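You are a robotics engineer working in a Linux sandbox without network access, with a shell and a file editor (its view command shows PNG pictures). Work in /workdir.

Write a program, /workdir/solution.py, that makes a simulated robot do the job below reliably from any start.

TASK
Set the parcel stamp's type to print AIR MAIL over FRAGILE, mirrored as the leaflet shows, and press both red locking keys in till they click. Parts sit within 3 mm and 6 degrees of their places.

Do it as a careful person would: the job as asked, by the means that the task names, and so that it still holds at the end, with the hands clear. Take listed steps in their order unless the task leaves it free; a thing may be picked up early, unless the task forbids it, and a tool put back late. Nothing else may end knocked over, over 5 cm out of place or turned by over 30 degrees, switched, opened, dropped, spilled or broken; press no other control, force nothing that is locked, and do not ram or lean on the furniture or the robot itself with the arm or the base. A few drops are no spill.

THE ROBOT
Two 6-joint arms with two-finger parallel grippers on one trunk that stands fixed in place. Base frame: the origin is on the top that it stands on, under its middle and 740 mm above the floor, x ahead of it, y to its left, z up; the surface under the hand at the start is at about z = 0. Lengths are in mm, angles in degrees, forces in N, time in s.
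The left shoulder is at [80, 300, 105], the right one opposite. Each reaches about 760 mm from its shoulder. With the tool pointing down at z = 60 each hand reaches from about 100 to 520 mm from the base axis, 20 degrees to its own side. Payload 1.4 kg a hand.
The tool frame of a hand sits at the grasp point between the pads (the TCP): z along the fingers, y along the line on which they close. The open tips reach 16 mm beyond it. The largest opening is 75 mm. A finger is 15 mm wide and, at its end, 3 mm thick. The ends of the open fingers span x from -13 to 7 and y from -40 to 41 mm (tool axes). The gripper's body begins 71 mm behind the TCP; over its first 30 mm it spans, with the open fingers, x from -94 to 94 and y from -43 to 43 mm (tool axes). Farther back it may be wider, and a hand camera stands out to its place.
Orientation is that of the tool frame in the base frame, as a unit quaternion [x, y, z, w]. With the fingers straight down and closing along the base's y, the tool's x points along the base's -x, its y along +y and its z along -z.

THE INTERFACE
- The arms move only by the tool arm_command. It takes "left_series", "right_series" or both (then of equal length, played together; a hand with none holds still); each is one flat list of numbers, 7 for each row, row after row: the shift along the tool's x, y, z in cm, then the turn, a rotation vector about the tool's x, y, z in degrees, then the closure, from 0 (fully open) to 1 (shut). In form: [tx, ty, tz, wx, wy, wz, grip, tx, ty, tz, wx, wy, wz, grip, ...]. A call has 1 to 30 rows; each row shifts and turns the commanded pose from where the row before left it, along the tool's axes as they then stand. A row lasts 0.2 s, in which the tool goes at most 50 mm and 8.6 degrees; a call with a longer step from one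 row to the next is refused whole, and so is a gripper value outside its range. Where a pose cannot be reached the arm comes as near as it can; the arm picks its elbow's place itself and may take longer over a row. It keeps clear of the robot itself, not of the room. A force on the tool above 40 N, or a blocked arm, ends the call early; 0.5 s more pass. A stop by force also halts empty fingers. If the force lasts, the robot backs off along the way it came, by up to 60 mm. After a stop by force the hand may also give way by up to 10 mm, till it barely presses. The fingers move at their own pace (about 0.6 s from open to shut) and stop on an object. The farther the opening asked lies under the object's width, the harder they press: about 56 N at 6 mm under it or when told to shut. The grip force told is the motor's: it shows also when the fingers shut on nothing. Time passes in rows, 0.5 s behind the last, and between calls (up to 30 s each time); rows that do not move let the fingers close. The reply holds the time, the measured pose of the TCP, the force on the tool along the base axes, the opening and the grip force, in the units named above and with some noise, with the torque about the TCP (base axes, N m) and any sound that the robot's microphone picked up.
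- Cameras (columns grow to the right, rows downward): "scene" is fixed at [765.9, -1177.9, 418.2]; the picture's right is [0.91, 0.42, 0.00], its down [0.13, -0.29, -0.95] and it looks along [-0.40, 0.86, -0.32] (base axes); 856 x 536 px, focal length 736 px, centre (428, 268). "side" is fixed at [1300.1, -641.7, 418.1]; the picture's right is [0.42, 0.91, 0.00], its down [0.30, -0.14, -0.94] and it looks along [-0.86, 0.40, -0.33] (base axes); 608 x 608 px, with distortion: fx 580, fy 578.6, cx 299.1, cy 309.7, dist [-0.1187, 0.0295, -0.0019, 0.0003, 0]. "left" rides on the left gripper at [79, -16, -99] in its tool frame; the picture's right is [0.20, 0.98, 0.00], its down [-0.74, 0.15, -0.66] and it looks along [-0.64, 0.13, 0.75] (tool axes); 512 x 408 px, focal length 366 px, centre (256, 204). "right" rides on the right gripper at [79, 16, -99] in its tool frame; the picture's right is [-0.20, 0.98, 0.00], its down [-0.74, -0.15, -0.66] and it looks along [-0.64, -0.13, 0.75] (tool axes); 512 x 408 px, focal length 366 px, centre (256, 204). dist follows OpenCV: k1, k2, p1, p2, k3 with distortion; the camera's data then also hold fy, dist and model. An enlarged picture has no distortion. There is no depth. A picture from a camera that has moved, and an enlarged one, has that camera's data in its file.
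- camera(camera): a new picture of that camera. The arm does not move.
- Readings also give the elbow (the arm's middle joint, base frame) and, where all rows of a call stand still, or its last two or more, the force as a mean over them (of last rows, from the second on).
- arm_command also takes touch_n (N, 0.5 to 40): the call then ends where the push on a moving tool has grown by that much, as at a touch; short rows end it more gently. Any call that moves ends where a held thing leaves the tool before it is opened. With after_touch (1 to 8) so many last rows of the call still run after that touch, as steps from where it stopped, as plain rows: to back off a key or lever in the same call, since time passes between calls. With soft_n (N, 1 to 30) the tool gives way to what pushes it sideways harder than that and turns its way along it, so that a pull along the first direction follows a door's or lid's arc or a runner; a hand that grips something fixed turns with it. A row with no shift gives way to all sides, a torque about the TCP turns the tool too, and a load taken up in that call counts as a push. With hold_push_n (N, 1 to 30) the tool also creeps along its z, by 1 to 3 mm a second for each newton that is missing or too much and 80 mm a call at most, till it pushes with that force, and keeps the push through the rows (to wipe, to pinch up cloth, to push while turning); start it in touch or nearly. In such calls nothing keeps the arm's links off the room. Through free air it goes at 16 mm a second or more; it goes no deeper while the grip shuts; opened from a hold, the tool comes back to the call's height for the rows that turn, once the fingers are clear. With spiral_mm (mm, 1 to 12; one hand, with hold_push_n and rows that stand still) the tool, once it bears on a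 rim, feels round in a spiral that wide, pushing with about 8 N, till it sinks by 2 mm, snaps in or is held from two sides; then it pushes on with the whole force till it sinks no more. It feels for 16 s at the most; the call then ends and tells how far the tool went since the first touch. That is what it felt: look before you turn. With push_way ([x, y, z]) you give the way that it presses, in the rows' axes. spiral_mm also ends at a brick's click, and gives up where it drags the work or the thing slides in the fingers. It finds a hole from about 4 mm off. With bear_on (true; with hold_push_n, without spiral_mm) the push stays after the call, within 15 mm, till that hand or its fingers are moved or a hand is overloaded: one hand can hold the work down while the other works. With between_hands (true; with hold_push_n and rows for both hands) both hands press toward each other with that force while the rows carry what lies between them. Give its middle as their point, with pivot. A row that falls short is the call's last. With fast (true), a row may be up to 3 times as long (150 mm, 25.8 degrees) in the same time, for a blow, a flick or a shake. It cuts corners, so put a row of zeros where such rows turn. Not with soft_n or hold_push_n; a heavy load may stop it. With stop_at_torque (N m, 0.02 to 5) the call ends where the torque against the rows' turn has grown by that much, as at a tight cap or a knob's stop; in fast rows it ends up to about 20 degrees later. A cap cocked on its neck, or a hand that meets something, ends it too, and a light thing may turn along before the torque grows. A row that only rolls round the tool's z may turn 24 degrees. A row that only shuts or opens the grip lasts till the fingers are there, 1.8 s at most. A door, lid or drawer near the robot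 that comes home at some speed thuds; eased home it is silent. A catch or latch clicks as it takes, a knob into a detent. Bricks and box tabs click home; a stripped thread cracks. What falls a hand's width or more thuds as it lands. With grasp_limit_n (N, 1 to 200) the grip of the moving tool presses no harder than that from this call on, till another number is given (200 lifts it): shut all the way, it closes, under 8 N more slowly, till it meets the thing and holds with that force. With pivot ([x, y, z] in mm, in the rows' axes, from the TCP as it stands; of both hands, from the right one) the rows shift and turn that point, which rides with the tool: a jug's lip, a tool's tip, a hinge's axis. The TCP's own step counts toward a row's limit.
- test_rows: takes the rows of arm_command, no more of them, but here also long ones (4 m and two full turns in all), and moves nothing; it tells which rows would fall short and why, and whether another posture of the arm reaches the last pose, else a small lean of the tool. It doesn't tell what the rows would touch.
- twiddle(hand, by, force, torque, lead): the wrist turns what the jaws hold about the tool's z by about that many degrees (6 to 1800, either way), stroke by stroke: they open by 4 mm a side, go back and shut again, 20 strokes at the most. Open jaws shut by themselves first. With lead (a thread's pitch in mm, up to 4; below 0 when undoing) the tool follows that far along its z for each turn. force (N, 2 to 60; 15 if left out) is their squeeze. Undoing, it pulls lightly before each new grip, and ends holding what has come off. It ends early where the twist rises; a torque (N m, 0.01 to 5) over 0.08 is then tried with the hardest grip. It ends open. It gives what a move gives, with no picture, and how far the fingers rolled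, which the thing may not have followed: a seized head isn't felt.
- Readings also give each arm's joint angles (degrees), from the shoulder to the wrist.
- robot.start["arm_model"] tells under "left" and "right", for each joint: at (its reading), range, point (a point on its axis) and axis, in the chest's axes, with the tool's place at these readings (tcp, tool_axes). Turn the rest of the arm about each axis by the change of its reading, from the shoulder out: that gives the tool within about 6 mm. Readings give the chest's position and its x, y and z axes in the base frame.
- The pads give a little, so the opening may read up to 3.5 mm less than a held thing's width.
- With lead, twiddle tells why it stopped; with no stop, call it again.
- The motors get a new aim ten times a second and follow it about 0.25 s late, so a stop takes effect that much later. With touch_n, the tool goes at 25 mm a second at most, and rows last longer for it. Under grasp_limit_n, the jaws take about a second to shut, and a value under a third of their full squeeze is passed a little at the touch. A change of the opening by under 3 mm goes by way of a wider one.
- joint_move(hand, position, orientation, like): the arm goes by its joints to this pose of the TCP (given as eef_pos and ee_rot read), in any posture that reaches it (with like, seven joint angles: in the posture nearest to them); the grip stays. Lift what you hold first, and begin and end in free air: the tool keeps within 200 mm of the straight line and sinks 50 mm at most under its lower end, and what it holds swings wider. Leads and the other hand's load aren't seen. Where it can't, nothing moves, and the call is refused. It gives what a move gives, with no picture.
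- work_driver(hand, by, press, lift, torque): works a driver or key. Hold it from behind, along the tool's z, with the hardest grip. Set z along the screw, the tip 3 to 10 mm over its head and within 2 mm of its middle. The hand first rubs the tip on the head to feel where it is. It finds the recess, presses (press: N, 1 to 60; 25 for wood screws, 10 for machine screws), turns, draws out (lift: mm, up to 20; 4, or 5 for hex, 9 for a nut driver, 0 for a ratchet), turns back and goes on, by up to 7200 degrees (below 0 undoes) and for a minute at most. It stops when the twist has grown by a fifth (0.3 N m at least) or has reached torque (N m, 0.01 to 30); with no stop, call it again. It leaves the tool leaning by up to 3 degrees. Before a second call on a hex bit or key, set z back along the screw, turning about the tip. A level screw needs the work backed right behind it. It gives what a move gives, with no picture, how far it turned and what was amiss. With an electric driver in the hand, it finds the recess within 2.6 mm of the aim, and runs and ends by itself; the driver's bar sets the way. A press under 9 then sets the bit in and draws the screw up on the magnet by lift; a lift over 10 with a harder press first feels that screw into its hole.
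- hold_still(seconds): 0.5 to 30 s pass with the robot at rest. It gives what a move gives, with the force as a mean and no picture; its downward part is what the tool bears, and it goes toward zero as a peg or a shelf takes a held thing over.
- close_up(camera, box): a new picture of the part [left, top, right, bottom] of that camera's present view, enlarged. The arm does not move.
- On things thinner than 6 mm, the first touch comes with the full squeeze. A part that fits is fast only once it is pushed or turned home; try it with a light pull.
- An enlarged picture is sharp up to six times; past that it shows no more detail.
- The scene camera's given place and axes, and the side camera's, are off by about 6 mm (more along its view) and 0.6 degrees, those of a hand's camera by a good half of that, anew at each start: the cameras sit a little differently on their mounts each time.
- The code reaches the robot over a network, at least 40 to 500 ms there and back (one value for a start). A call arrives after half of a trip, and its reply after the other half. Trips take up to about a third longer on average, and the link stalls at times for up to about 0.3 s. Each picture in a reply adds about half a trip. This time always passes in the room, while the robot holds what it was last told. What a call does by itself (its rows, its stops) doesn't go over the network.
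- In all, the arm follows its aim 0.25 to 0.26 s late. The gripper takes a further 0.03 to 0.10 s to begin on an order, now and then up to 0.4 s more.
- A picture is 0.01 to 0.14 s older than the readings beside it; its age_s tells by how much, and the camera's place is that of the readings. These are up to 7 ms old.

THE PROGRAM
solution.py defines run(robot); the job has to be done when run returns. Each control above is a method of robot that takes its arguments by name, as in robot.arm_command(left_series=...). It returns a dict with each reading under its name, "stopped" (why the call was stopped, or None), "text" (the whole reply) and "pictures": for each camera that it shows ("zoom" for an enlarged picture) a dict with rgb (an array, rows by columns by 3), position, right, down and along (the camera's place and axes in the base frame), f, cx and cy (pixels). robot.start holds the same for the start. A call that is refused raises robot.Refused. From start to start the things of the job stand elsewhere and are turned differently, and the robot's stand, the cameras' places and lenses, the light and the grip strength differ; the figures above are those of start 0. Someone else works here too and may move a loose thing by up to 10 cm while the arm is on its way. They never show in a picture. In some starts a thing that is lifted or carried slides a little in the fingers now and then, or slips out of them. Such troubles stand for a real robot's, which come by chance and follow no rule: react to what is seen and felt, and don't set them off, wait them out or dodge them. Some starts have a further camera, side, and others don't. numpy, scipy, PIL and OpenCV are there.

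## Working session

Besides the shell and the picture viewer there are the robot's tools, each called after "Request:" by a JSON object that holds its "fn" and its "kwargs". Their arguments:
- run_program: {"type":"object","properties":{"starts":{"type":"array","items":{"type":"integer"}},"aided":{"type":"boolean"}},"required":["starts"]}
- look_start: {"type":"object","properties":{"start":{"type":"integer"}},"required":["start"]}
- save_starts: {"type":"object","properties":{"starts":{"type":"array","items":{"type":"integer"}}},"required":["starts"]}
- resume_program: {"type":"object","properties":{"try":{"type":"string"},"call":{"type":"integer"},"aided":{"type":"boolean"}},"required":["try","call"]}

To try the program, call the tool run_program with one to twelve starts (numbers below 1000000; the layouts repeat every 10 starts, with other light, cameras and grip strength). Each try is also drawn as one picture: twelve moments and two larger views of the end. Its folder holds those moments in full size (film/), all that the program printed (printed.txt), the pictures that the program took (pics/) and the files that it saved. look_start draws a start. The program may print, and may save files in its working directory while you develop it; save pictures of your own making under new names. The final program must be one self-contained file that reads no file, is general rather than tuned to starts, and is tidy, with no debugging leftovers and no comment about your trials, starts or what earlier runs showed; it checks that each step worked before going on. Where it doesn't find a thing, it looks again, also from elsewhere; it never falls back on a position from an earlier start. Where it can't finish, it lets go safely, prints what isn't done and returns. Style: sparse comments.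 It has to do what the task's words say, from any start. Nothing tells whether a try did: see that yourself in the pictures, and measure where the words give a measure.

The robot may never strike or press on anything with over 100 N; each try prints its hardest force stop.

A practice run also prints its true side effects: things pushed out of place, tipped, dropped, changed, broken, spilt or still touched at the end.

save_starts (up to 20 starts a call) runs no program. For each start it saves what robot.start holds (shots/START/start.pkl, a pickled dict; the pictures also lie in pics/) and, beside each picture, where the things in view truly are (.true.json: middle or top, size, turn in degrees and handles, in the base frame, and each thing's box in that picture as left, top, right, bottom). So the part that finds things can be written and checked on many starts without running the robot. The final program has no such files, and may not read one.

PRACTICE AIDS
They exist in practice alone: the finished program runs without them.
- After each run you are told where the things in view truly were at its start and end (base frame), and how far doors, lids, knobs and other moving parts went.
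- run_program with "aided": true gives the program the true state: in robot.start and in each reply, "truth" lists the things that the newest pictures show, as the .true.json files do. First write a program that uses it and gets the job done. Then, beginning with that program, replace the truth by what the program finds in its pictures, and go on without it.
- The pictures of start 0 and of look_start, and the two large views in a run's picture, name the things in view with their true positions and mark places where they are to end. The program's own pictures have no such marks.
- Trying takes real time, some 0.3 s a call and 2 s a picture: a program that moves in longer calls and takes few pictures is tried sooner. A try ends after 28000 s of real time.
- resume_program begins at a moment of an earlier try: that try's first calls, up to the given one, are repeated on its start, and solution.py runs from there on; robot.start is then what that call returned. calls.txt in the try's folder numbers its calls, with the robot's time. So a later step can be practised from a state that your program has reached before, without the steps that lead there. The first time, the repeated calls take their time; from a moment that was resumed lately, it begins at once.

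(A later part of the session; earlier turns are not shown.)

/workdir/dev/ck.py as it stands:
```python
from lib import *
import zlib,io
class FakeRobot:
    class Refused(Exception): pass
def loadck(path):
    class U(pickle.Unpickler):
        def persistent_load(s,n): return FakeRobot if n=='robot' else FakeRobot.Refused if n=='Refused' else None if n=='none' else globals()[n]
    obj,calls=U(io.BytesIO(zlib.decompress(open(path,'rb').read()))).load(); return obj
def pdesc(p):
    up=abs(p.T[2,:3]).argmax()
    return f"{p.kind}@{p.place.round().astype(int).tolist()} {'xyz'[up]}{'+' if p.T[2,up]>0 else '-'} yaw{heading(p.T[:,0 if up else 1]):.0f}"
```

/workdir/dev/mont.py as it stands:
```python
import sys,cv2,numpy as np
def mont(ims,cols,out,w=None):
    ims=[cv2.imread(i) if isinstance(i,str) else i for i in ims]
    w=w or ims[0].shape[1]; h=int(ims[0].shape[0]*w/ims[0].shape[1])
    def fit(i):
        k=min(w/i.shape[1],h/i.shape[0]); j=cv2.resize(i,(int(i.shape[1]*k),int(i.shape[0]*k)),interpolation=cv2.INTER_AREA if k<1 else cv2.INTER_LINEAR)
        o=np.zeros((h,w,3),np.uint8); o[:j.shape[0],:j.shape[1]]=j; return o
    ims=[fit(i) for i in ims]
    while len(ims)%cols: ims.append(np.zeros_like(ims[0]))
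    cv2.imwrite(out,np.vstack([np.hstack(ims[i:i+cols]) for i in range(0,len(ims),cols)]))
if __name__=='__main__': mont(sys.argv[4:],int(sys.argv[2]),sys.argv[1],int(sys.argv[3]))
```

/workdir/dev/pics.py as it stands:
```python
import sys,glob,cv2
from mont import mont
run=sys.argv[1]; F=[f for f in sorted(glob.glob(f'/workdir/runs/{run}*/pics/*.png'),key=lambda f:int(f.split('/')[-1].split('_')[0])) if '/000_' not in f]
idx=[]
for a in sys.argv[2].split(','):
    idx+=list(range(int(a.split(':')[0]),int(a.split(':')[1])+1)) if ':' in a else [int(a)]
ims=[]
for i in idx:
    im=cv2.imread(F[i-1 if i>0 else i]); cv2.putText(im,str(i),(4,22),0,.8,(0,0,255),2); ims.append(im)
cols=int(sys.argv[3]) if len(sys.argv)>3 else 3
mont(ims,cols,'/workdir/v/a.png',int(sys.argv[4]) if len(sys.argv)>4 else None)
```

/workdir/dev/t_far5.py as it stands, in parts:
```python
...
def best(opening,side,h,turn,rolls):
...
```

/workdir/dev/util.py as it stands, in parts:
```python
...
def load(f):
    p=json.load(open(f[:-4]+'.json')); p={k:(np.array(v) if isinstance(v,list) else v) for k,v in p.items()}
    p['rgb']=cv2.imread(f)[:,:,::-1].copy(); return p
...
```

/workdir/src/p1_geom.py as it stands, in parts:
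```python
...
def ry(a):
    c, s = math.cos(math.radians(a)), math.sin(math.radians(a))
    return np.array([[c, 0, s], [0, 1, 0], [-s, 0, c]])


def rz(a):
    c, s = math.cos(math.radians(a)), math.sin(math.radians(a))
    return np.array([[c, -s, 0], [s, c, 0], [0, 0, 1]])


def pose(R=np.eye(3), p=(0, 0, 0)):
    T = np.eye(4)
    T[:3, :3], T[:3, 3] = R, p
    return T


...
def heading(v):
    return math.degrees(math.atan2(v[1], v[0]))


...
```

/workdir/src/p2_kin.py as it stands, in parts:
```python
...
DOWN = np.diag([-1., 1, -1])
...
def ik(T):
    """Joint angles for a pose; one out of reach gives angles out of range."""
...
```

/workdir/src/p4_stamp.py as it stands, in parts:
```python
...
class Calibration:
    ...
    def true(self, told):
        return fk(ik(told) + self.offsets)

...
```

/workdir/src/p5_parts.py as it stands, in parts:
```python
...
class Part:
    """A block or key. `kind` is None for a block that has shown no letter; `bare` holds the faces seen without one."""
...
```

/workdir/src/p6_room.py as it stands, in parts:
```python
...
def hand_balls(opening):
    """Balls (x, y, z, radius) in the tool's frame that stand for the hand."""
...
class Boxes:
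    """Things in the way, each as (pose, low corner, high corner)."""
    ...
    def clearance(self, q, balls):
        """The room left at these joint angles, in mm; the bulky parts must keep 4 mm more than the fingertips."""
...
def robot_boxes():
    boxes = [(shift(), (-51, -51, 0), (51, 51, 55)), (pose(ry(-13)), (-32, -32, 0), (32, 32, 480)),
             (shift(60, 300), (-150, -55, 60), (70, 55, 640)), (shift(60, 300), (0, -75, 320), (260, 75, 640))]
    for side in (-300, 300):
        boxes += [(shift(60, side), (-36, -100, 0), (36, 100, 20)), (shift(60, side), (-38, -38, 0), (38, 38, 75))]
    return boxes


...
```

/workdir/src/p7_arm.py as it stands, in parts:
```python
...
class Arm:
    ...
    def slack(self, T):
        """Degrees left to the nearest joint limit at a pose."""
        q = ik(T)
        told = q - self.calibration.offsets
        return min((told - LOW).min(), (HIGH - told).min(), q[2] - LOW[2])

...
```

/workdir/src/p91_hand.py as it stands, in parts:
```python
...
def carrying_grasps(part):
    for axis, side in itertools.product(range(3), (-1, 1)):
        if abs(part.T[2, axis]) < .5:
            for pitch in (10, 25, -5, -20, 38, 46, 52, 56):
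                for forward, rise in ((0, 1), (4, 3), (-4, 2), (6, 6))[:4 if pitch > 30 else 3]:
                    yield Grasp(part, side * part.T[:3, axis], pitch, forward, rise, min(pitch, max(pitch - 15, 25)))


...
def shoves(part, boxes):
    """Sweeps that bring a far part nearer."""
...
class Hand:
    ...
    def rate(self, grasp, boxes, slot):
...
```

```bash
cd /workdir; for s in 53 57 50 52; do echo == $s; grep -E "SETBACK|STOP|TEXT|BUG|refused|lose|survey" runs/041_start$s/printed.txt | cut -c1-250 | awk '{k=$0; sub(/^\[[^]]*\] /,"",k); if(c[k]++<2) print}' | head -40; done; cat src/p2_kin.py; cat dev/t_map.py
```

```text
== 53
[64 c145 23s] survey None@[207, -398, 11] z+ yaw105 None@[158, -453, 11] z+ yaw31 M@[342, -475, 11] z+ yaw29 R@[330, -626, 11] z+ yaw-106 key@[386, -575, 10] z+ yaw111 A@[276, -174, 11] z+ yaw-60 G@[247, -38, 11] z+ yaw-143 I@[213, 14, 11] z+ yaw110 
[140 c510 51s] TEXT heard: snap
[148 c546 54s] lose R@[660, -563, 11] z+ yaw134
[149 c547 54s] !! SETBACK the part is not where it was
[152 c557 56s] lose R@[658, -562, 11] z+ yaw134
[153 c558 56s] !! SETBACK the part is not where it was
[156 c568 57s] lose R@[659, -562, 11] z+ yaw134
[159 c580 68s] !! SETBACK the part is out of reach
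[160 c585 69s] lose R@[658, -564, 11] z+ yaw133
[164 c596 70s] lose R@[658, -561, 11] z+ yaw134
[168 c607 72s] lose R@[660, -563, 11] z+ yaw134
[171 c619 83s] !! SETBACK the part is out of reach
[172 c624 84s] lose R@[659, -564, 11] z+ yaw133
[176 c635 85s] lose R@[660, -562, 11] z+ yaw134
[181 c649 88s] lose R@[661, -562, 11] z+ yaw134
[185 c666 100s] lose R@[660, -561, 11] z+ yaw134
[189 c677 101s] lose R@[658, -560, 11] z+ yaw134
[193 c688 103s] lose R@[659, -560, 11] z+ yaw134
[201 c716 116s] lose R@[658, -561, 11] z+ yaw133
[205 c727 117s] lose R@[660, -562, 11] z+ yaw134
[209 c744 130s] lose R@[659, -562, 11] z+ yaw134
[213 c755 131s] lose R@[661, -562, 11] z+ yaw134
[217 c766 133s] lose R@[661, -561, 11] z+ yaw134
[221 c783 145s] lose R@[659, -562, 11] z+ yaw133
[225 c794 147s] lose R@[660, -563, 11] z+ yaw133
[229 c805 148s] lose R@[658, -561, 11] z+ yaw133
[233 c822 160s] lose R@[658, -562, 11] z+ yaw133
[237 c834 162s] lose R@[659, -563, 11] z+ yaw133
== 57
[50 c119 16s] lose A@[259, -380, 11] z+ yaw-102
[65 c158 23s] survey A@[218, -309, 11] z+ yaw-49 L@[355, -388, 11] z+ yaw64 R@[530, -251, 11] z+ yaw-10 T@[584, -478, 20] z+ yaw-20 None@[614, -288, 11] z+ yaw97 key@[344, -446, 10] z+ yaw168 A@[292, -115, 11] z+ yaw-149 None@[72, 77, 11] z+ yaw136 I
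[120 c419 43s] refused right hand would fall short: row 11 (row 11: the arm would meet the robot's body; short by 28.0 mm and 0.0 degrees; another posture of the arm reaches the last pose)
[120 c420 44s] refused right hand would fall short: row 13 (row 13: the arm would meet the robot's body; short by 27.0 mm and 0.0 degrees; another posture of the arm reaches the last pose)
[145 c554 52s] TEXT heard: snap
[169 c670 58s] STOP stopped in row 2 (right hand): the force on the tool passed its limit at 42 N (the readings are from after the
[169 c673 58s] lose G@[69, 69, 15] z+ yaw135
[169 c673 58s] !! SETBACK the fingers missed the part
[224 c948 74s] TEXT heard: snap
== 50
[67 c156 25s] survey G@[61, -83, 11] z+ yaw-14 A@[96, -39, 11] z+ yaw-84 None@[228, -302, 11] z+ yaw4 A@[245, -113, 22] z+ yaw-70 E@[140, 82, 11] z+ yaw-83 I@[375, -72, 11] z+ yaw124 M@[325, -333, 11] z+ yaw154 I@[358, -388, 11] z+ yaw8 R@[347, -466,
[77 c181 29s] !! SETBACK no grasp holds
[77 c183 30s] refused right hand would fall short: row 9 (row 9: the arm would meet the robot's body; short by 7.0 mm and 0.0 degrees; no clear posture reaches the last pose from here; it does with the tool turned by [-10.0, -10.0, -7.0] degrees abou
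[77 c184 30s] refused right hand would fall short: row 10 (row 10: the arm would meet the robot's body; short by 7.0 mm and 0.0 degrees; no clear posture reaches the last pose from here; it does with the tool turned by [-10.0, -10.0, -7.0] degrees ab
[77 c185 30s] refused right hand would fall short: row 9 (row 9: the arm would meet the robot's body; short by 10.0 mm and 0.0 degrees; no clear posture reaches the last pose from here; it does with the tool turned by [-10.0, -10.0, -7.0] degrees abo
[77 c186 30s] refused right hand would fall short: row 10 (row 10: the arm would meet the robot's body; short by 10.0 mm and 0.0 degrees; no clear posture reaches the last pose from here; it does with the tool turned by [-10.0, -10.0, -7.0] degrees a
[77 c187 30s] refused right hand would fall short: row 9 (row 9: the arm would meet the robot's body; short by 10.0 mm and 0.0 degrees; no clear posture reaches the last pose from here; it does with the tool turned by [-10.0, -10.0, -7.0] degrees abo
[77 c188 30s] refused right hand would fall short: row 10 (row 10: the arm would meet the robot's body; short by 10.0 mm and 0.0 degrees; no clear posture reaches the last pose from here; it does with the tool turned by [-10.0, -10.0, -7.0] degrees a
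[95 c262 37s] !! SETBACK the part has shifted in the fingers
[123 c378 50s] lose None@[52, -941, 10] y+ yaw165
[190 c693 73s] TEXT heard: snap
[192 c700 74s] refused right hand would fall short: row 2 (row 2: the arm would meet the robot's body; short by 25.0 mm and 0.0 degrees; no clear posture reaches the last pose from here; it does with the tool turned by [-14.0, 2.0, -4.0] degrees abou
[192 c701 74s] refused right hand would fall short: row 3 (row 3: the arm would meet the robot's body; short by 21.0 mm and 0.0 degrees; no clear posture reaches the last pose from here; it does with the tool turned by [-14.0, 2.0, -4.0] degrees abou
[192 c702 74s] refused right hand would fall short: row 3 (row 3: the arm would meet the robot's body; short by 19.0 mm and 0.0 degrees; no clear posture reaches the last pose from here; it does with the tool turned by [-15.0, 2.0, -1.0] degrees abou
[192 c703 74s] refused right hand would fall short: row 4 (row 4: the arm would meet the robot's body; short by 25.0 mm and 0.0 degrees; no clear posture reaches the last pose from here; it does with the tool turned by [-15.0, 2.0, -1.0] degrees abou
[192 c704 74s] refused right hand would fall short: row 3 (row 3: the arm would meet the robot's body; short by 21.0 mm and 0.0 degrees; no clear posture reaches the last pose from here; it does with the tool turned by [-14.0, 2.0, -6.0] degrees abou
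[192 c705 74s] refused right hand would fall short: row 4 (row 4: the arm would meet the robot's body; short by 25.0 mm and 0.0 degrees; no clear posture reaches the last pose from here; it does with the tool turned by [-14.0, 2.0, -6.0] degrees abou
[192 c706 74s] refused right hand would fall short: row 3 (row 3: the arm would meet the robot's body; short by 21.0 mm and 0.0 degrees; no clear posture reaches the last pose from here; it does with the tool turned by [-15.0, 2.0, -2.0] degrees abou
[192 c707 74s] refused right hand would fall short: row 4 (row 4: the arm would meet the robot's body; short by 25.0 mm and 0.0 degrees; no clear posture reaches the last pose from here; it does with the tool turned by [-15.0, 2.0, -2.0] degrees abou
[192 c708 74s] refused right hand would fall short: row 3 (row 3: the arm would meet the robot's body; short by 19.0 mm and 0.0 degrees; no clear posture reaches the last pose from here; it does with the tool turned by [-15.0, 2.0, -2.0] degrees abou
[192 c709 74s] refused right hand would fall short: row 4 (row 4: the arm would meet the robot's body; short by 25.0 mm and 0.0 degrees; no clear posture reaches the last pose from here; it does with the tool turned by [-15.0, 2.0, -2.0] degrees abou
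[192 c710 74s] refused right hand would fall short: row 3 (row 3: the arm would meet the robot's body; short by 18.0 mm and 0.0 degrees; no clear posture reaches the last pose from here; it does with the tool turned by [-15.0, 2.0, -2.0] degrees abou
[192 c711 74s] refused right hand would fall short: row 4 (row 4: the arm would meet the robot's body; short by 22.0 mm and 0.0 degrees; no clear posture reaches the last pose from here; it does with the tool turned by [-15.0, 2.0, -2.0] degrees abou
[192 c712 74s] refused right hand would fall short: row 6 (row 6: the arm would meet the robot's body; short by 28.0 mm and 0.0 degrees; no clear posture reaches the last pose from here; it does with the tool turned by [-15.0, 2.0, 2.0] degrees about
[192 c713 74s] refused right hand would fall short: row 7 (row 7: the arm would meet the robot's body; short by 22.0 mm and 0.0 degrees; no clear posture reaches the last pose from here; it does with the tool turned by [-15.0, 2.0, 2.0] degrees about
[192 c714 74s] refused right hand would fall short: row 6 (row 6: the arm would meet the robot's body; short by 28.0 mm and 0.0 degrees; no clear posture reaches the last pose from here; it does with the tool turned by [-15.0, 2.0, 2.0] degrees about
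[192 c715 74s] refused right hand would fall short: row 7 (row 7: the arm would meet the robot's body; short by 25.0 mm and 0.0 degrees; no clear posture reaches the last pose from here; it does with the tool turned by [-15.0, 2.0, 2.0] degrees about
[192 c716 74s] refused right hand would fall short: row 6 (row 6: the arm would meet the robot's body; short by 26.0 mm and 0.0 degrees; no clear posture reaches the last pose from here; it does with the tool turned by [-15.0, 2.0, 2.0] degrees about
[192 c717 74s] refused right hand would fall short: row 7 (row 7: the arm would meet the robot's body; short by 20.0 mm and 0.0 degrees; no clear posture reaches the last pose from here; it does with the tool turned by [-15.0, 2.0, 2.0] degrees about
[192 c718 74s] refused right hand would fall short: row 2, 3, 8 (row 2: the arm would meet the robot's body; short by 3.0 mm and 4.0 degrees; no clear posture reaches the last pose from here; it does with the tool turned by [-14.0, 2.0, 5.0] degrees 
[192 c719 74s] refused right hand would fall short: row 9 (row 9: the arm would meet the robot's body; short by 21.0 mm and 0.0 degrees; no clear posture reaches the last pose from here; it does with the tool turned by [-14.0, 2.0, 5.0] degrees about
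[192 c720 74s] refused right hand would fall short: row 2, 3, 8 (row 2: the arm would meet the robot's body; short by 3.0 mm and 4.0 degrees; no clear posture reaches the last pose from here; it does with the tool turned by [-14.0, 2.0, 5.0] degrees 
[192 c721 74s] refused right hand would fall short: row 9 (row 9: the arm would meet the robot's body; short by 21.0 mm and 0.0 degrees; no clear posture reaches the last pose from here; it does with the tool turned by [-14.0, 2.0, 5.0] degrees about
[192 c723 74s] refused right hand would fall short: row 9 (row 9: the arm would meet the robot's body; short by 18.0 mm and 0.0 degrees; no clear posture reaches the last pose from here; it does with the tool turned by [-14.0, 2.0, 5.0] degrees about
[205 c781 85s] lose R@[736, -268, 11] z+ yaw-29
[207 c783 86s] !! SETBACK the part is not where it was
[208 c787 88s] lose None@[74, -482, 13] y+ yaw104
[216 c805 94s] !! SETBACK the part is out of reach
[216 c805 94s] !! SETBACK the part is out of reach
== 52
[48 c109 15s] refused right hand would fall short: row 24, 25, 26 (row 24: the arm would meet the robot's body; short by 8.0 mm and 5.0 degrees; no clear posture reaches the last pose from here)
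[48 c110 15s] refused right hand would fall short: row 26, 27, 28 (row 26: the arm would meet the robot's body; short by 5.0 mm and 3.0 degrees; no clear posture reaches the last pose from here)
[48 c111 15s] refused right hand would fall short: row 26, 27, 28 (row 26: the arm would meet the robot's body; short by 5.0 mm and 3.0 degrees; no clear posture reaches the last pose from here)
[48 c112 15s] refused right hand would fall short: row 26, 27, 28 (row 26: the arm would meet the robot's body; short by 4.0 mm and 2.0 degrees; no clear posture reaches the last pose from here)
[48 c113 15s] refused right hand would fall short: row 28 (row 28: the arm would meet the robot's body; short by 14.0 mm and 7.0 degrees; no clear posture reaches the last pose from here)
[48 c114 15s] refused right hand would fall short: row 16 (row 16: the arm would meet the robot's body; short by 9.0 mm and 1.0 degrees; no clear posture reaches the last pose from here)
[60 c149 22s] survey L@[332, -401, 11] z+ yaw34 I@[384, -368, 11] z+ yaw33 L@[568, -295, 11] z+ yaw-42 T@[655, -467, 20] z+ yaw-46 M@[612, -282, 11] z+ yaw-148 Y@[689, -501, 20] z+ yaw-46 P@[729, -462, 20] z+ yaw-46 key@[516, -364, 10] z+ yaw72 E@[14
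[142 c552 50s] TEXT heard: snap
[149 c589 52s] !! SETBACK the part is out of reach
[149 c590 53s] !! SETBACK the part is out of reach


# ---------------------------------------------------------------- the right arm's build

BASE = np.array([60., -300, 105])
LOW = np.array([-148., -88, 26, -88, 2, -118])  # the elbow is straight at 13.8, and unsteady near that
HIGH = np.array([173., 118, 175, 88, 178, 118])
DOWN = np.diag([-1., 1, -1])
UPPER_ARM, FOREARM, WRIST_DROP = 264, np.array([245., 0, 60]), 74
WRIST_TO_TCP = np.array([44, 0, 166.3])
FULL_OPENING = 75
PARKED = np.array([0., -25, 65, 84, 90, 0])


def chain(q):
    """The tool's pose, and a point on each joint's axis with that axis."""
    yaw = rz(q[0])
    shoulder = BASE + 20 * yaw[:, 0]
    elbow = shoulder + yaw @ ry(q[1])[:, 2] * UPPER_ARM
    knuckle = elbow + yaw @ ry(q[1] + q[2] - 90) @ FOREARM
    pitch = yaw @ ry(q[1] + q[2] + q[3] - 180)
    wrist = knuckle - WRIST_DROP * pitch[:, 2]
    R = pitch @ rx(90 - q[4]) @ rz(-q[5]) @ DOWN
    points = np.array([BASE, shoulder, elbow, knuckle, wrist, wrist])
    axes = np.array([yaw[:, 2], yaw[:, 1], yaw[:, 1], yaw[:, 1], -pitch[:, 0], R[:, 2]])
    return pose(R, wrist + R @ WRIST_TO_TCP), points, axes


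def fk(q):
    return chain(q)[0]


def ik(T):
    """Joint angles for a pose; one out of reach gives angles out of range."""
    wrist = T[:3, 3] - T[:3, :3] @ WRIST_TO_TCP - BASE
    q0 = heading(wrist)
    R = rz(-q0) @ T[:3, :3] @ DOWN
    pitch = math.atan2(R[0, 2], R[2, 2])
    r = math.hypot(*wrist[:2]) - 20 + WRIST_DROP * math.sin(pitch)
    z = wrist[2] + WRIST_DROP * math.cos(pitch)

    def angle(a, b, opposite):
        return math.degrees(math.acos(min(1, max(-1, (a * a + b * b - opposite ** 2) / (2 * a * b)))))

    span, forearm = math.hypot(r, z), math.hypot(*FOREARM)
    q1 = heading((z, r)) - angle(UPPER_ARM, span, forearm)
    q2 = 180 - angle(UPPER_ARM, forearm, span) + heading(FOREARM[::2])
    lean = math.degrees(math.asin(min(1, max(-1, R[1, 2]))))
    return np.array([q0, q1, q2, math.degrees(pitch) + 180 - q1 - q2, 90 + lean, -heading((R[1, 1], R[1, 0]))])


def polar(azimuth, radius, height, tilt=0, roll=0):
    """A tool pose about the arm's base; a positive tilt points the fingers outward."""
    turn = rz(azimuth)
    return pose(turn @ ry(-tilt) @ DOWN @ rz(roll), turn[:, 0] * radius + (*BASE[:2], height))


def finger_hulls(opening):
    tip = [(7, 0, 16), (7, 3, 16), (-4, 0, 16), (-4, 3, 16), (7, 0, -15), (7, 9, -15), (-33, 0, -15), (-33, 4, -15)]
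    root = [(7, 0, -15), (7, 9, -15), (-33, 0, -15), (7, 0, -60), (7, 24, -45), (7, 27, -60),
            (-52, 0, -35), (-52, 12, -35), (-94, 0, -51), (-94, 25, -60)]
    return [(np.array(hull) + (0, opening / 2, 0)) * (1, side, 1) for hull in (tip, root) for side in (-1, 1)]
from ck import *
def draw(sc,extra=()):
    im=np.full((900,900,3),255,np.uint8); f=lambda P:np.c_[450-(P[:,1]+250)*.9,850-P[:,0]*.9].round().astype(np.int32)
    for T,lo,hi in sc.obstacles().boxes: cv2.polylines(im,[cv2.convexHull(f(apply(T,corners(lo,hi))))],True,(0,0,0))
    for p in sc.parts: cv2.putText(im,str(p.kind)[:2],tuple(f(p.place[None])[0]+(10,0)),0,.5,(0,0,255))
    cv2.circle(im,tuple(f(BASE[None])[0]),int(700*.9),(0,200,0))
    for B in extra:
        for b,c in zip(B,f(B)): cv2.circle(im,tuple(c),max(1,int(b[3]*.9)),(255,0,0))
    cv2.imwrite('/workdir/v/a.png',im)
if __name__=='__main__':
    job=loadck(sys.argv[1]); sc,arm,hand=job.scene,job.arm,job.hand; arm.allows=lambda *a:True
    p=max(sc.parts,key=lambda p:norm(p.place-BASE)); g,r=hand.plan(p,sc.stamp@slot_of(0,4),0,1/400)
    B=hand_balls(g.opening); ex=[]
    for T in g.poses()[::3]:
        _,pts,ax=chain(ik(T)); ex+=[np.c_[apply(T,B[:,:3]),B[:,3]]]; print(sc.obstacles(p).clearance(ik(T),B),arm.slack(T))
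    draw(sc,ex)
```

View /workdir/runs/041_start57/film.png

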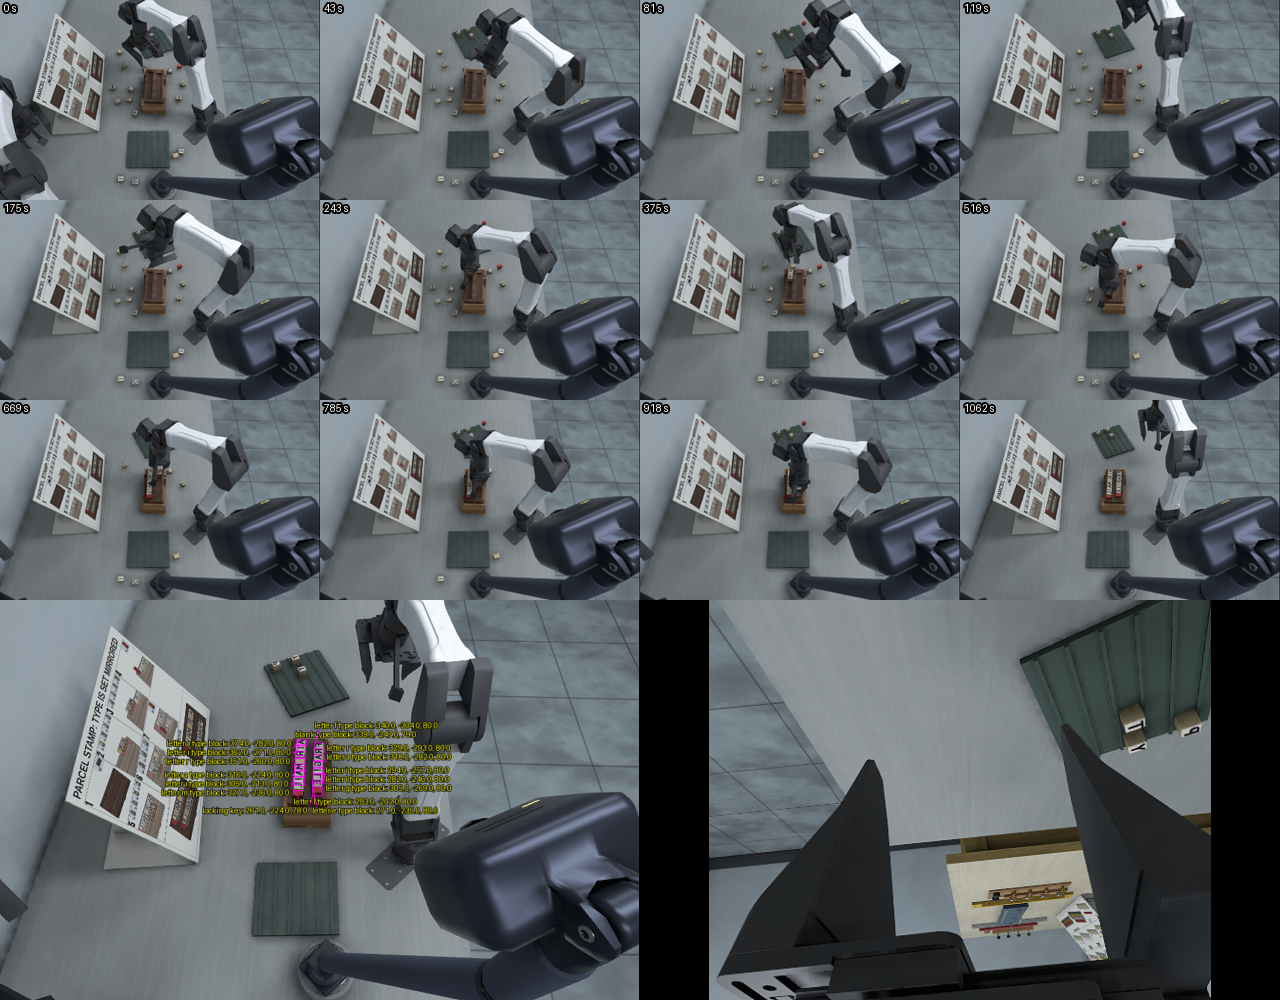

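```bash
cd /workdir; ls shots | tr '\n' ' '; grep survey runs/041_start52/printed.txt; grep -E "measure|stands" runs/041_start52/printed.txt | head -5; sed -n 1,72p src/p1_geom.py; sed -n 135,193p src/p4_stamp.py
```

```text
0 1 10 11 12 13 14 15 16 17 18 19 2 3 4 5 6 7 8 9 [60 c149 22s] survey L@[332, -401, 11] z+ yaw34 I@[384, -368, 11] z+ yaw33 L@[568, -295, 11] z+ yaw-42 T@[655, -467, 20] z+ yaw-46 M@[612, -282, 11] z+ yaw-148 Y@[689, -501, 20] z+ yaw-46 P@[729, -462, 20] z+ yaw-46 key@[516, -364, 10] z+ yaw72 E@[148, 16, 11] z+ yaw-47 A@[354, -108, 11] z+ yaw33 A@[372, 31, 11] z+ yaw156 F@[483, -94, 11] z+ yaw-50 R@[448, -586, 11] z+ yaw-162 None@[388, -583, 11] z+ yaw108 A@[155, -168, 11] z+ yaw-65 I@[297, -172, 11] z+ yaw158 None@[284, -306, 11] z+ yaw51 None@[492, -189, 11] z+ yaw89 R@[788, -525, 11] z+ yaw51 key@[809, -281, 14] y+ yaw-71
[66 c169 24s] measure True 0.83 [ 0.7 -0.3 -0.2] -45.44 side+1
[67 c182 24s] measure True 0.73 [ 1.5 -0.6  0.1] -45.77 side+1
[67 c182 24s] stands A True [-1.7 -0.4  0.1] q 0.83
[73 c202 26s] measure True 0.82 [-1.8 -0.2 -0.5] -45.53 side+1
[74 c216 26s] measure True 0.61 [1.9 1.3 0.9] -45.4 side+1
"""Sets a parcel stamp's type to AIR MAIL over FRAGILE and locks both rows, with the right arm."""
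import contextlib
import copy
import itertools
import math

import cv2
import numpy as np
from scipy.optimize import least_squares
from scipy.spatial.transform import Rotation

norm = np.linalg.norm


# ---------------------------------------------------------------- geometry

def rot(vector):
    return cv2.Rodrigues(np.radians(np.asarray(vector, float)))[0]


def rotvec(R):
    return np.degrees(Rotation.from_matrix(R[:3, :3]).as_rotvec())


def rx(a):
    c, s = math.cos(math.radians(a)), math.sin(math.radians(a))
    return np.array([[1, 0, 0], [0, c, -s], [0, s, c]])


def ry(a):
    c, s = math.cos(math.radians(a)), math.sin(math.radians(a))
    return np.array([[c, 0, s], [0, 1, 0], [-s, 0, c]])


def rz(a):
    c, s = math.cos(math.radians(a)), math.sin(math.radians(a))
    return np.array([[c, -s, 0], [s, c, 0], [0, 0, 1]])


def pose(R=np.eye(3), p=(0, 0, 0)):
    T = np.eye(4)
    T[:3, :3], T[:3, 3] = R, p
    return T


def shift(x=0, y=0, z=0):
    return pose(p=(x, y, z))


def inv(T):
    return pose(T[:3, :3].T, -T[:3, :3].T @ T[:3, 3])


def apply(T, points):
    return np.asarray(points, float) @ T[:3, :3].T + T[:3, 3]


def gap(A, B):
    """Distance and angle between two poses."""
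    return norm(A[:3, 3] - B[:3, 3]), norm(rotvec(A[:3, :3].T @ B[:3, :3]))


def heading(v):
    return math.degrees(math.atan2(v[1], v[0]))


def wrap(angle, period=360):
    return (angle + period / 2) % period - period / 2


def corners(lo, hi):
    return np.array(list(itertools.product(*zip(lo, hi))), float)
# ---------------------------------------------------------------- from the arm's readings to its true pose

def finger_tips(views):
    """Pixels of the two fingertips, from many pictures in which only the fingers stay dark; None if unclear."""
    lightest = np.exp(np.percentile([view.log[..., 0] for view in views], 85, axis=0))
    dark = lightest < .6 * np.median(lightest[300:340, 100:150]) + .4 * np.median(lightest[:90])
    labels = cv2.connectedComponents(dark.astype(np.uint8))[1]
    tips = []
    for (left, right), root in (((110, 210), (320, 130)), ((320, 410), (300, 450))):
        rows, columns = np.nonzero(labels[:, left:right] == labels[root])
        if not dark[root] or not 100 < rows.min() < 210:
            return None
        top = rows <= rows.min() + 4
        tips.append((left + columns[top].mean(), rows[top].mean()))
    return np.array(tips)


class Calibration:
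    """The joints' offsets, the camera's seat on the hand, and the stamp's place."""

    SPREAD = np.array([3] * 5 + [.35] * 3 + [2.5] * 3)

    def __init__(self, told_mount):
        self.told_mount = told_mount
        self.adopt(np.zeros(len(self.SPREAD)))

    def adopt(self, x):
        self.x, self.offsets = x, np.r_[0, x[:5]]
        self.mount = self.told_mount @ pose(rot(x[5:8]), x[8:11])

    def true(self, told):
        return fk(ik(told) + self.offsets)

    def camera(self, view):
        return self.true(view.told @ inv(self.told_mount)) @ self.mount

    def solve(self, fits, tips=None):
        """Adjusts itself to fits of the stamp from many postures; gives the stamp's pose and each fit's misfit."""
        floor = np.diag(np.square([.5] * 3 + [.15] * 3))
        weights = [np.linalg.inv(np.linalg.cholesky(np.linalg.inv(fit.information) / 4 + floor)) for fit in fits]
        angles = [ik(fit.view.told @ inv(self.told_mount)) for fit in fits]
        view = fits[0].view

        def stamp_of(x):
            return pose(rz(x[-1]), (x[-3], x[-2], STAMP_TOP))

        def misfits(x):
            self.adopt(x[:-3])
            misses = [weight @ twist(fit.T, fit.view.T @ inv(fk(q + self.offsets) @ self.mount) @ stamp_of(x))
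                      for fit, weight, q in zip(fits, weights, angles)]
            if tips is not None:
                points = [(5.2, .8 + side * (view.opening / 2 + 2), 15.3) for side in (-1, 1)]
                misses.append((view.project(apply(view.T @ inv(self.mount), points)) - tips).ravel() / .7)
            return np.concatenate(misses + [x[:-3] / self.SPREAD])

        first = self.camera(view) @ inv(view.T) @ fits[0].T
        start = np.r_[self.x, first[:2, 3], heading(first[:, 0])]
        x = least_squares(misfits, start, loss="soft_l1", f_scale=2, max_nfev=30, ftol=1e-4).x
        return stamp_of(x), norm(misfits(x)[:6 * len(fits)].reshape(-1, 6), axis=1)
```

Request:
{"fn": "save_starts", "kwargs": {"starts": [52,62,72,82,92]}}

```text
shots/52: start.pkl, pics/000_scene.true.json, pics/000_right.true.json, pics/000_left.true.json, pics/000_side.true.json
shots/62: start.pkl, pics/000_scene.true.json, pics/000_right.true.json, pics/000_left.true.json, pics/000_side.true.json
shots/72: start.pkl, pics/000_scene.true.json, pics/000_right.true.json, pics/000_left.true.json, pics/000_side.true.json
shots/82: start.pkl, pics/000_scene.true.json, pics/000_right.true.json, pics/000_left.true.json, pics/000_side.true.json
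shots/92: start.pkl, pics/000_scene.true.json, pics/000_right.true.json, pics/000_left.true.json, pics/000_side.true.json
```

```bash
cd /workdir; python3 - <<'E'
import pickle,json,glob,numpy as np
for s in (2,12,52,62,72,82,92,0,10):
    d=pickle.load(open(f'shots/{s}/start.pkl','rb')); m=d['arm_model']['right']
    js=m['joints'] if 'joints' in m else m
    t=json.load(open(f'shots/{s}/pics/000_scene.true.json')); t=t if isinstance(t,list) else t.get('things',t)
    print(s,d.get('chest position'),np.round(js[0]['point']) if isinstance(js,list) else list(js)[:5],[(x['name'][:9],x.get('centre',x.get('middle'))) for x in t if 'r type' in x['name'] or 'key' in x['name']])
E
cd dev; python3 - <<'E'
from ck import *
for r in ('52','50','53','57'):
    j=loadck(glob.glob(f'../runs/041_start{r}/ck_*.z')[0]); print(r,j.arm.calibration.x,j.scene.stamp[:3,3],heading(j.scene.stamp[:,0]))
E
```

```text
2 [-0.1, -0.0, 104.8] ['at', 'range', 'point', 'axis', 'slides'] [('letter r ', [763.0, -520.0, 12.0]), ('letter r ', [428.0, -580.0, 12.0]), ('locking k', [494.0, -360.0, 10.0])]
12 [0.0, -0.2, 104.8] ['at', 'range', 'point', 'axis', 'slides'] [('letter r ', [763.0, -520.0, 12.0]), ('letter r ', [428.0, -580.0, 12.0]), ('locking k', [494.0, -360.0, 10.0])]
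52 [0.2, 0.1, 105.1] ['at', 'range', 'point', 'axis', 'slides'] [('letter r ', [763.0, -520.0, 12.0]), ('letter r ', [428.0, -580.0, 12.0]), ('locking k', [494.0, -360.0, 10.0])]
62 [0.1, -0.1, 105.1] ['at', 'range', 'point', 'axis', 'slides'] [('letter r ', [763.0, -520.0, 12.0]), ('letter r ', [428.0, -580.0, 12.0]), ('locking k', [494.0, -360.0, 10.0])]
72 [0.1, -0.0, 104.8] ['at', 'range', 'point', 'axis', 'slides'] [('letter r ', [763.0, -520.0, 12.0]), ('letter r ', [428.0, -580.0, 12.0]), ('locking k', [494.0, -360.0, 10.0])]
82 [0.0, -0.0, 105.0] ['at', 'range', 'point', 'axis', 'slides'] [('letter r ', [763.0, -520.0, 12.0]), ('letter r ', [428.0, -580.0, 12.0]), ('locking k', [494.0, -360.0, 10.0])]
92 [-0.1, 0.1, 105.0] ['at', 'range', 'point', 'axis', 'slides'] [('letter r ', [763.0, -520.0, 12.0]), ('letter r ', [428.0, -580.0, 12.0]), ('locking k', [494.0, -360.0, 10.0])]
0 [0.0, -0.0, 104.9] ['at', 'range', 'point', 'axis', 'slides'] [('letter r ', [736.0, -264.0, 12.0]), ('letter r ', [354.0, -463.0, 12.0]), ('locking k', [508.0, -342.0, 10.0]), ('locking k', [741.0, -504.0, 10.0])]
10 [-0.1, 0.1, 104.8] ['at', 'range', 'point', 'axis', 'slides'] [('letter r ', [736.0, -264.0, 12.0]), ('letter r ', [354.0, -463.0, 12.0]), ('locking k', [508.0, -342.0, 10.0])]
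52 [ 0.03 -0.64 -3.94  0.37 -1.61 -0.08 -0.64  0.14  2.97  1.05 -7.93] [ 404.97 -253.33   76.  ] -45.374172009776835
50 [ 0.03  0.09  0.57  1.31 -0.18 -0.22 -0.25  0.42  0.38  0.44  7.9 ] [ 383.24 -254.33   76.  ] -45.87719817847914
53 [-0.11  0.35  0.98  0.78 -2.5  -0.23 -0.63  0.08  1.4   1.45 -5.9 ] [ 310.15 -324.59   76.  ] -45.54330610871529
57 [ 0.26 -0.44  1.35 -0.63 -1.27 -0.05 -0.23  0.79 -2.06  2.65 -6.22] [ 312.87 -249.5    76.  ] -44.84753154769602
```

View /workdir/runs/041_start52/film.png

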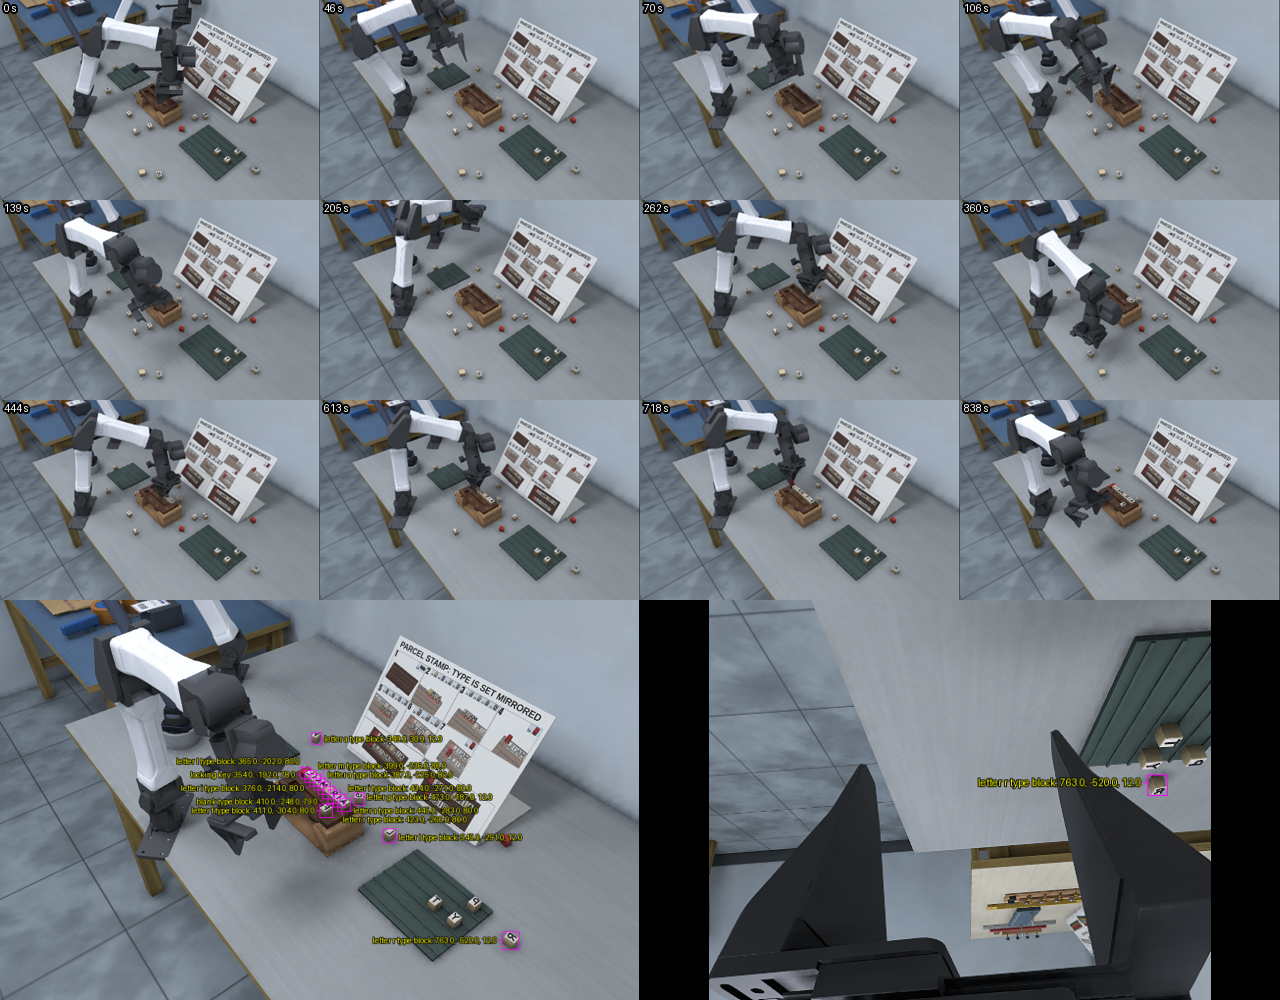

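```bash
cd /workdir/dev; cat > t_reach.py <<'E'
from ck import *
from scipy.optimize import minimize
import __main__
job=loadck(glob.glob('../runs/041_start52/ck_*.z')[0]); sc,arm,hand=job.scene,job.arm,job.hand; arm.allows=lambda *a:True
print('offsets',arm.calibration.offsets)
free=Boxes(robot_boxes())
for yaw in (0,20,45):
    out_=[]
    for name,gen in (('carry',lambda p:carrying_grasps(p)),('loose',loose_grasps),('shove',lambda p:shoves(p,free))):
        lo,hi=600,800
        while hi-lo>3:
            r=(lo+hi)/2; p=Part('R',pose(rz(yaw),(60+r,-300,10.5)))
            if any(hand.rate(g,free,None) for g in gen(p)): lo=r
            else: hi=r
        out_.append((name,round(lo)))
    print(yaw,out_)
# fingertip at height z, max radius
rng=np.random.default_rng(0)
for opening,z in ((0,22),(30,22),(75,22),(42,8),(65,8),(75,8)):
    B=hand_balls(opening); best=(0,)
    for side in (1,-1):
      for it in range(6):
        def T_of(x):
            R=rz(x[0])@DOWN@ry(-x[1])@rz(x[2]); tip=np.array([7,-side*(opening/2+3),16]); return pose(R,np.array([60+x[3],-300,z])-R@tip)
        def cons(x):
            T=T_of(x); q=ik(T); return [free.clearance(q,B)-1,arm.slack(T)-1]
        r=minimize(lambda x:-x[3],[rng.uniform(-10,10),65,side*rng.uniform(40,90),740],constraints={'type':'ineq','fun':cons},method='COBYLA',options=dict(rhobeg=5,maxiter=400))
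        if min(cons(r.x))>-.2 and r.x[3]>best[0]: best=(r.x[3].round(),r.x.round(),ik(T_of(r.x)).round())
    print(opening,z,best)
E
OMP_NUM_THREADS=1 python3 t_reach.py; python3 pics.py 041_start53 147:153,157 4 450
```

```text
offsets [ 0.    0.03 -0.64 -3.94  0.37 -1.61]
0 [('carry', 702), ('loose', 725), ('shove', 753)]
20 [('carry', 689), ('loose', 716), ('shove', 753)]
45 [('carry', 641), ('loose', 728), ('shove', 753)]
0 22 (np.float64(785.0), array([-16.,  74.,  90., 785.]), array([ -0.,  84.,  27.,  -4., 105.,  95.]))
30 22 (np.float64(775.0), array([  8.,  76., -68., 775.]), array([  2.,  81.,  28.,  -5.,  84., -70.]))
75 22 (np.float64(789.0), array([ 16.,  83., -90., 789.]), array([  0.,  85.,  27., -14.,  74., -92.]))
42 8 (np.float64(779.0), array([ 16.,  74., -90., 779.]), array([  0.,  84.,  27.,  -4.,  76., -94.]))
65 8 (np.float64(776.0), array([ 17.,  74., -90., 776.]), array([  0.,  82.,  27.,  -2.,  74., -95.]))
75 8 (np.float64(774.0), array([ 17.,  74., -90., 774.]), array([  0.,  82.,  27.,  -2.,  74., -95.]))
```

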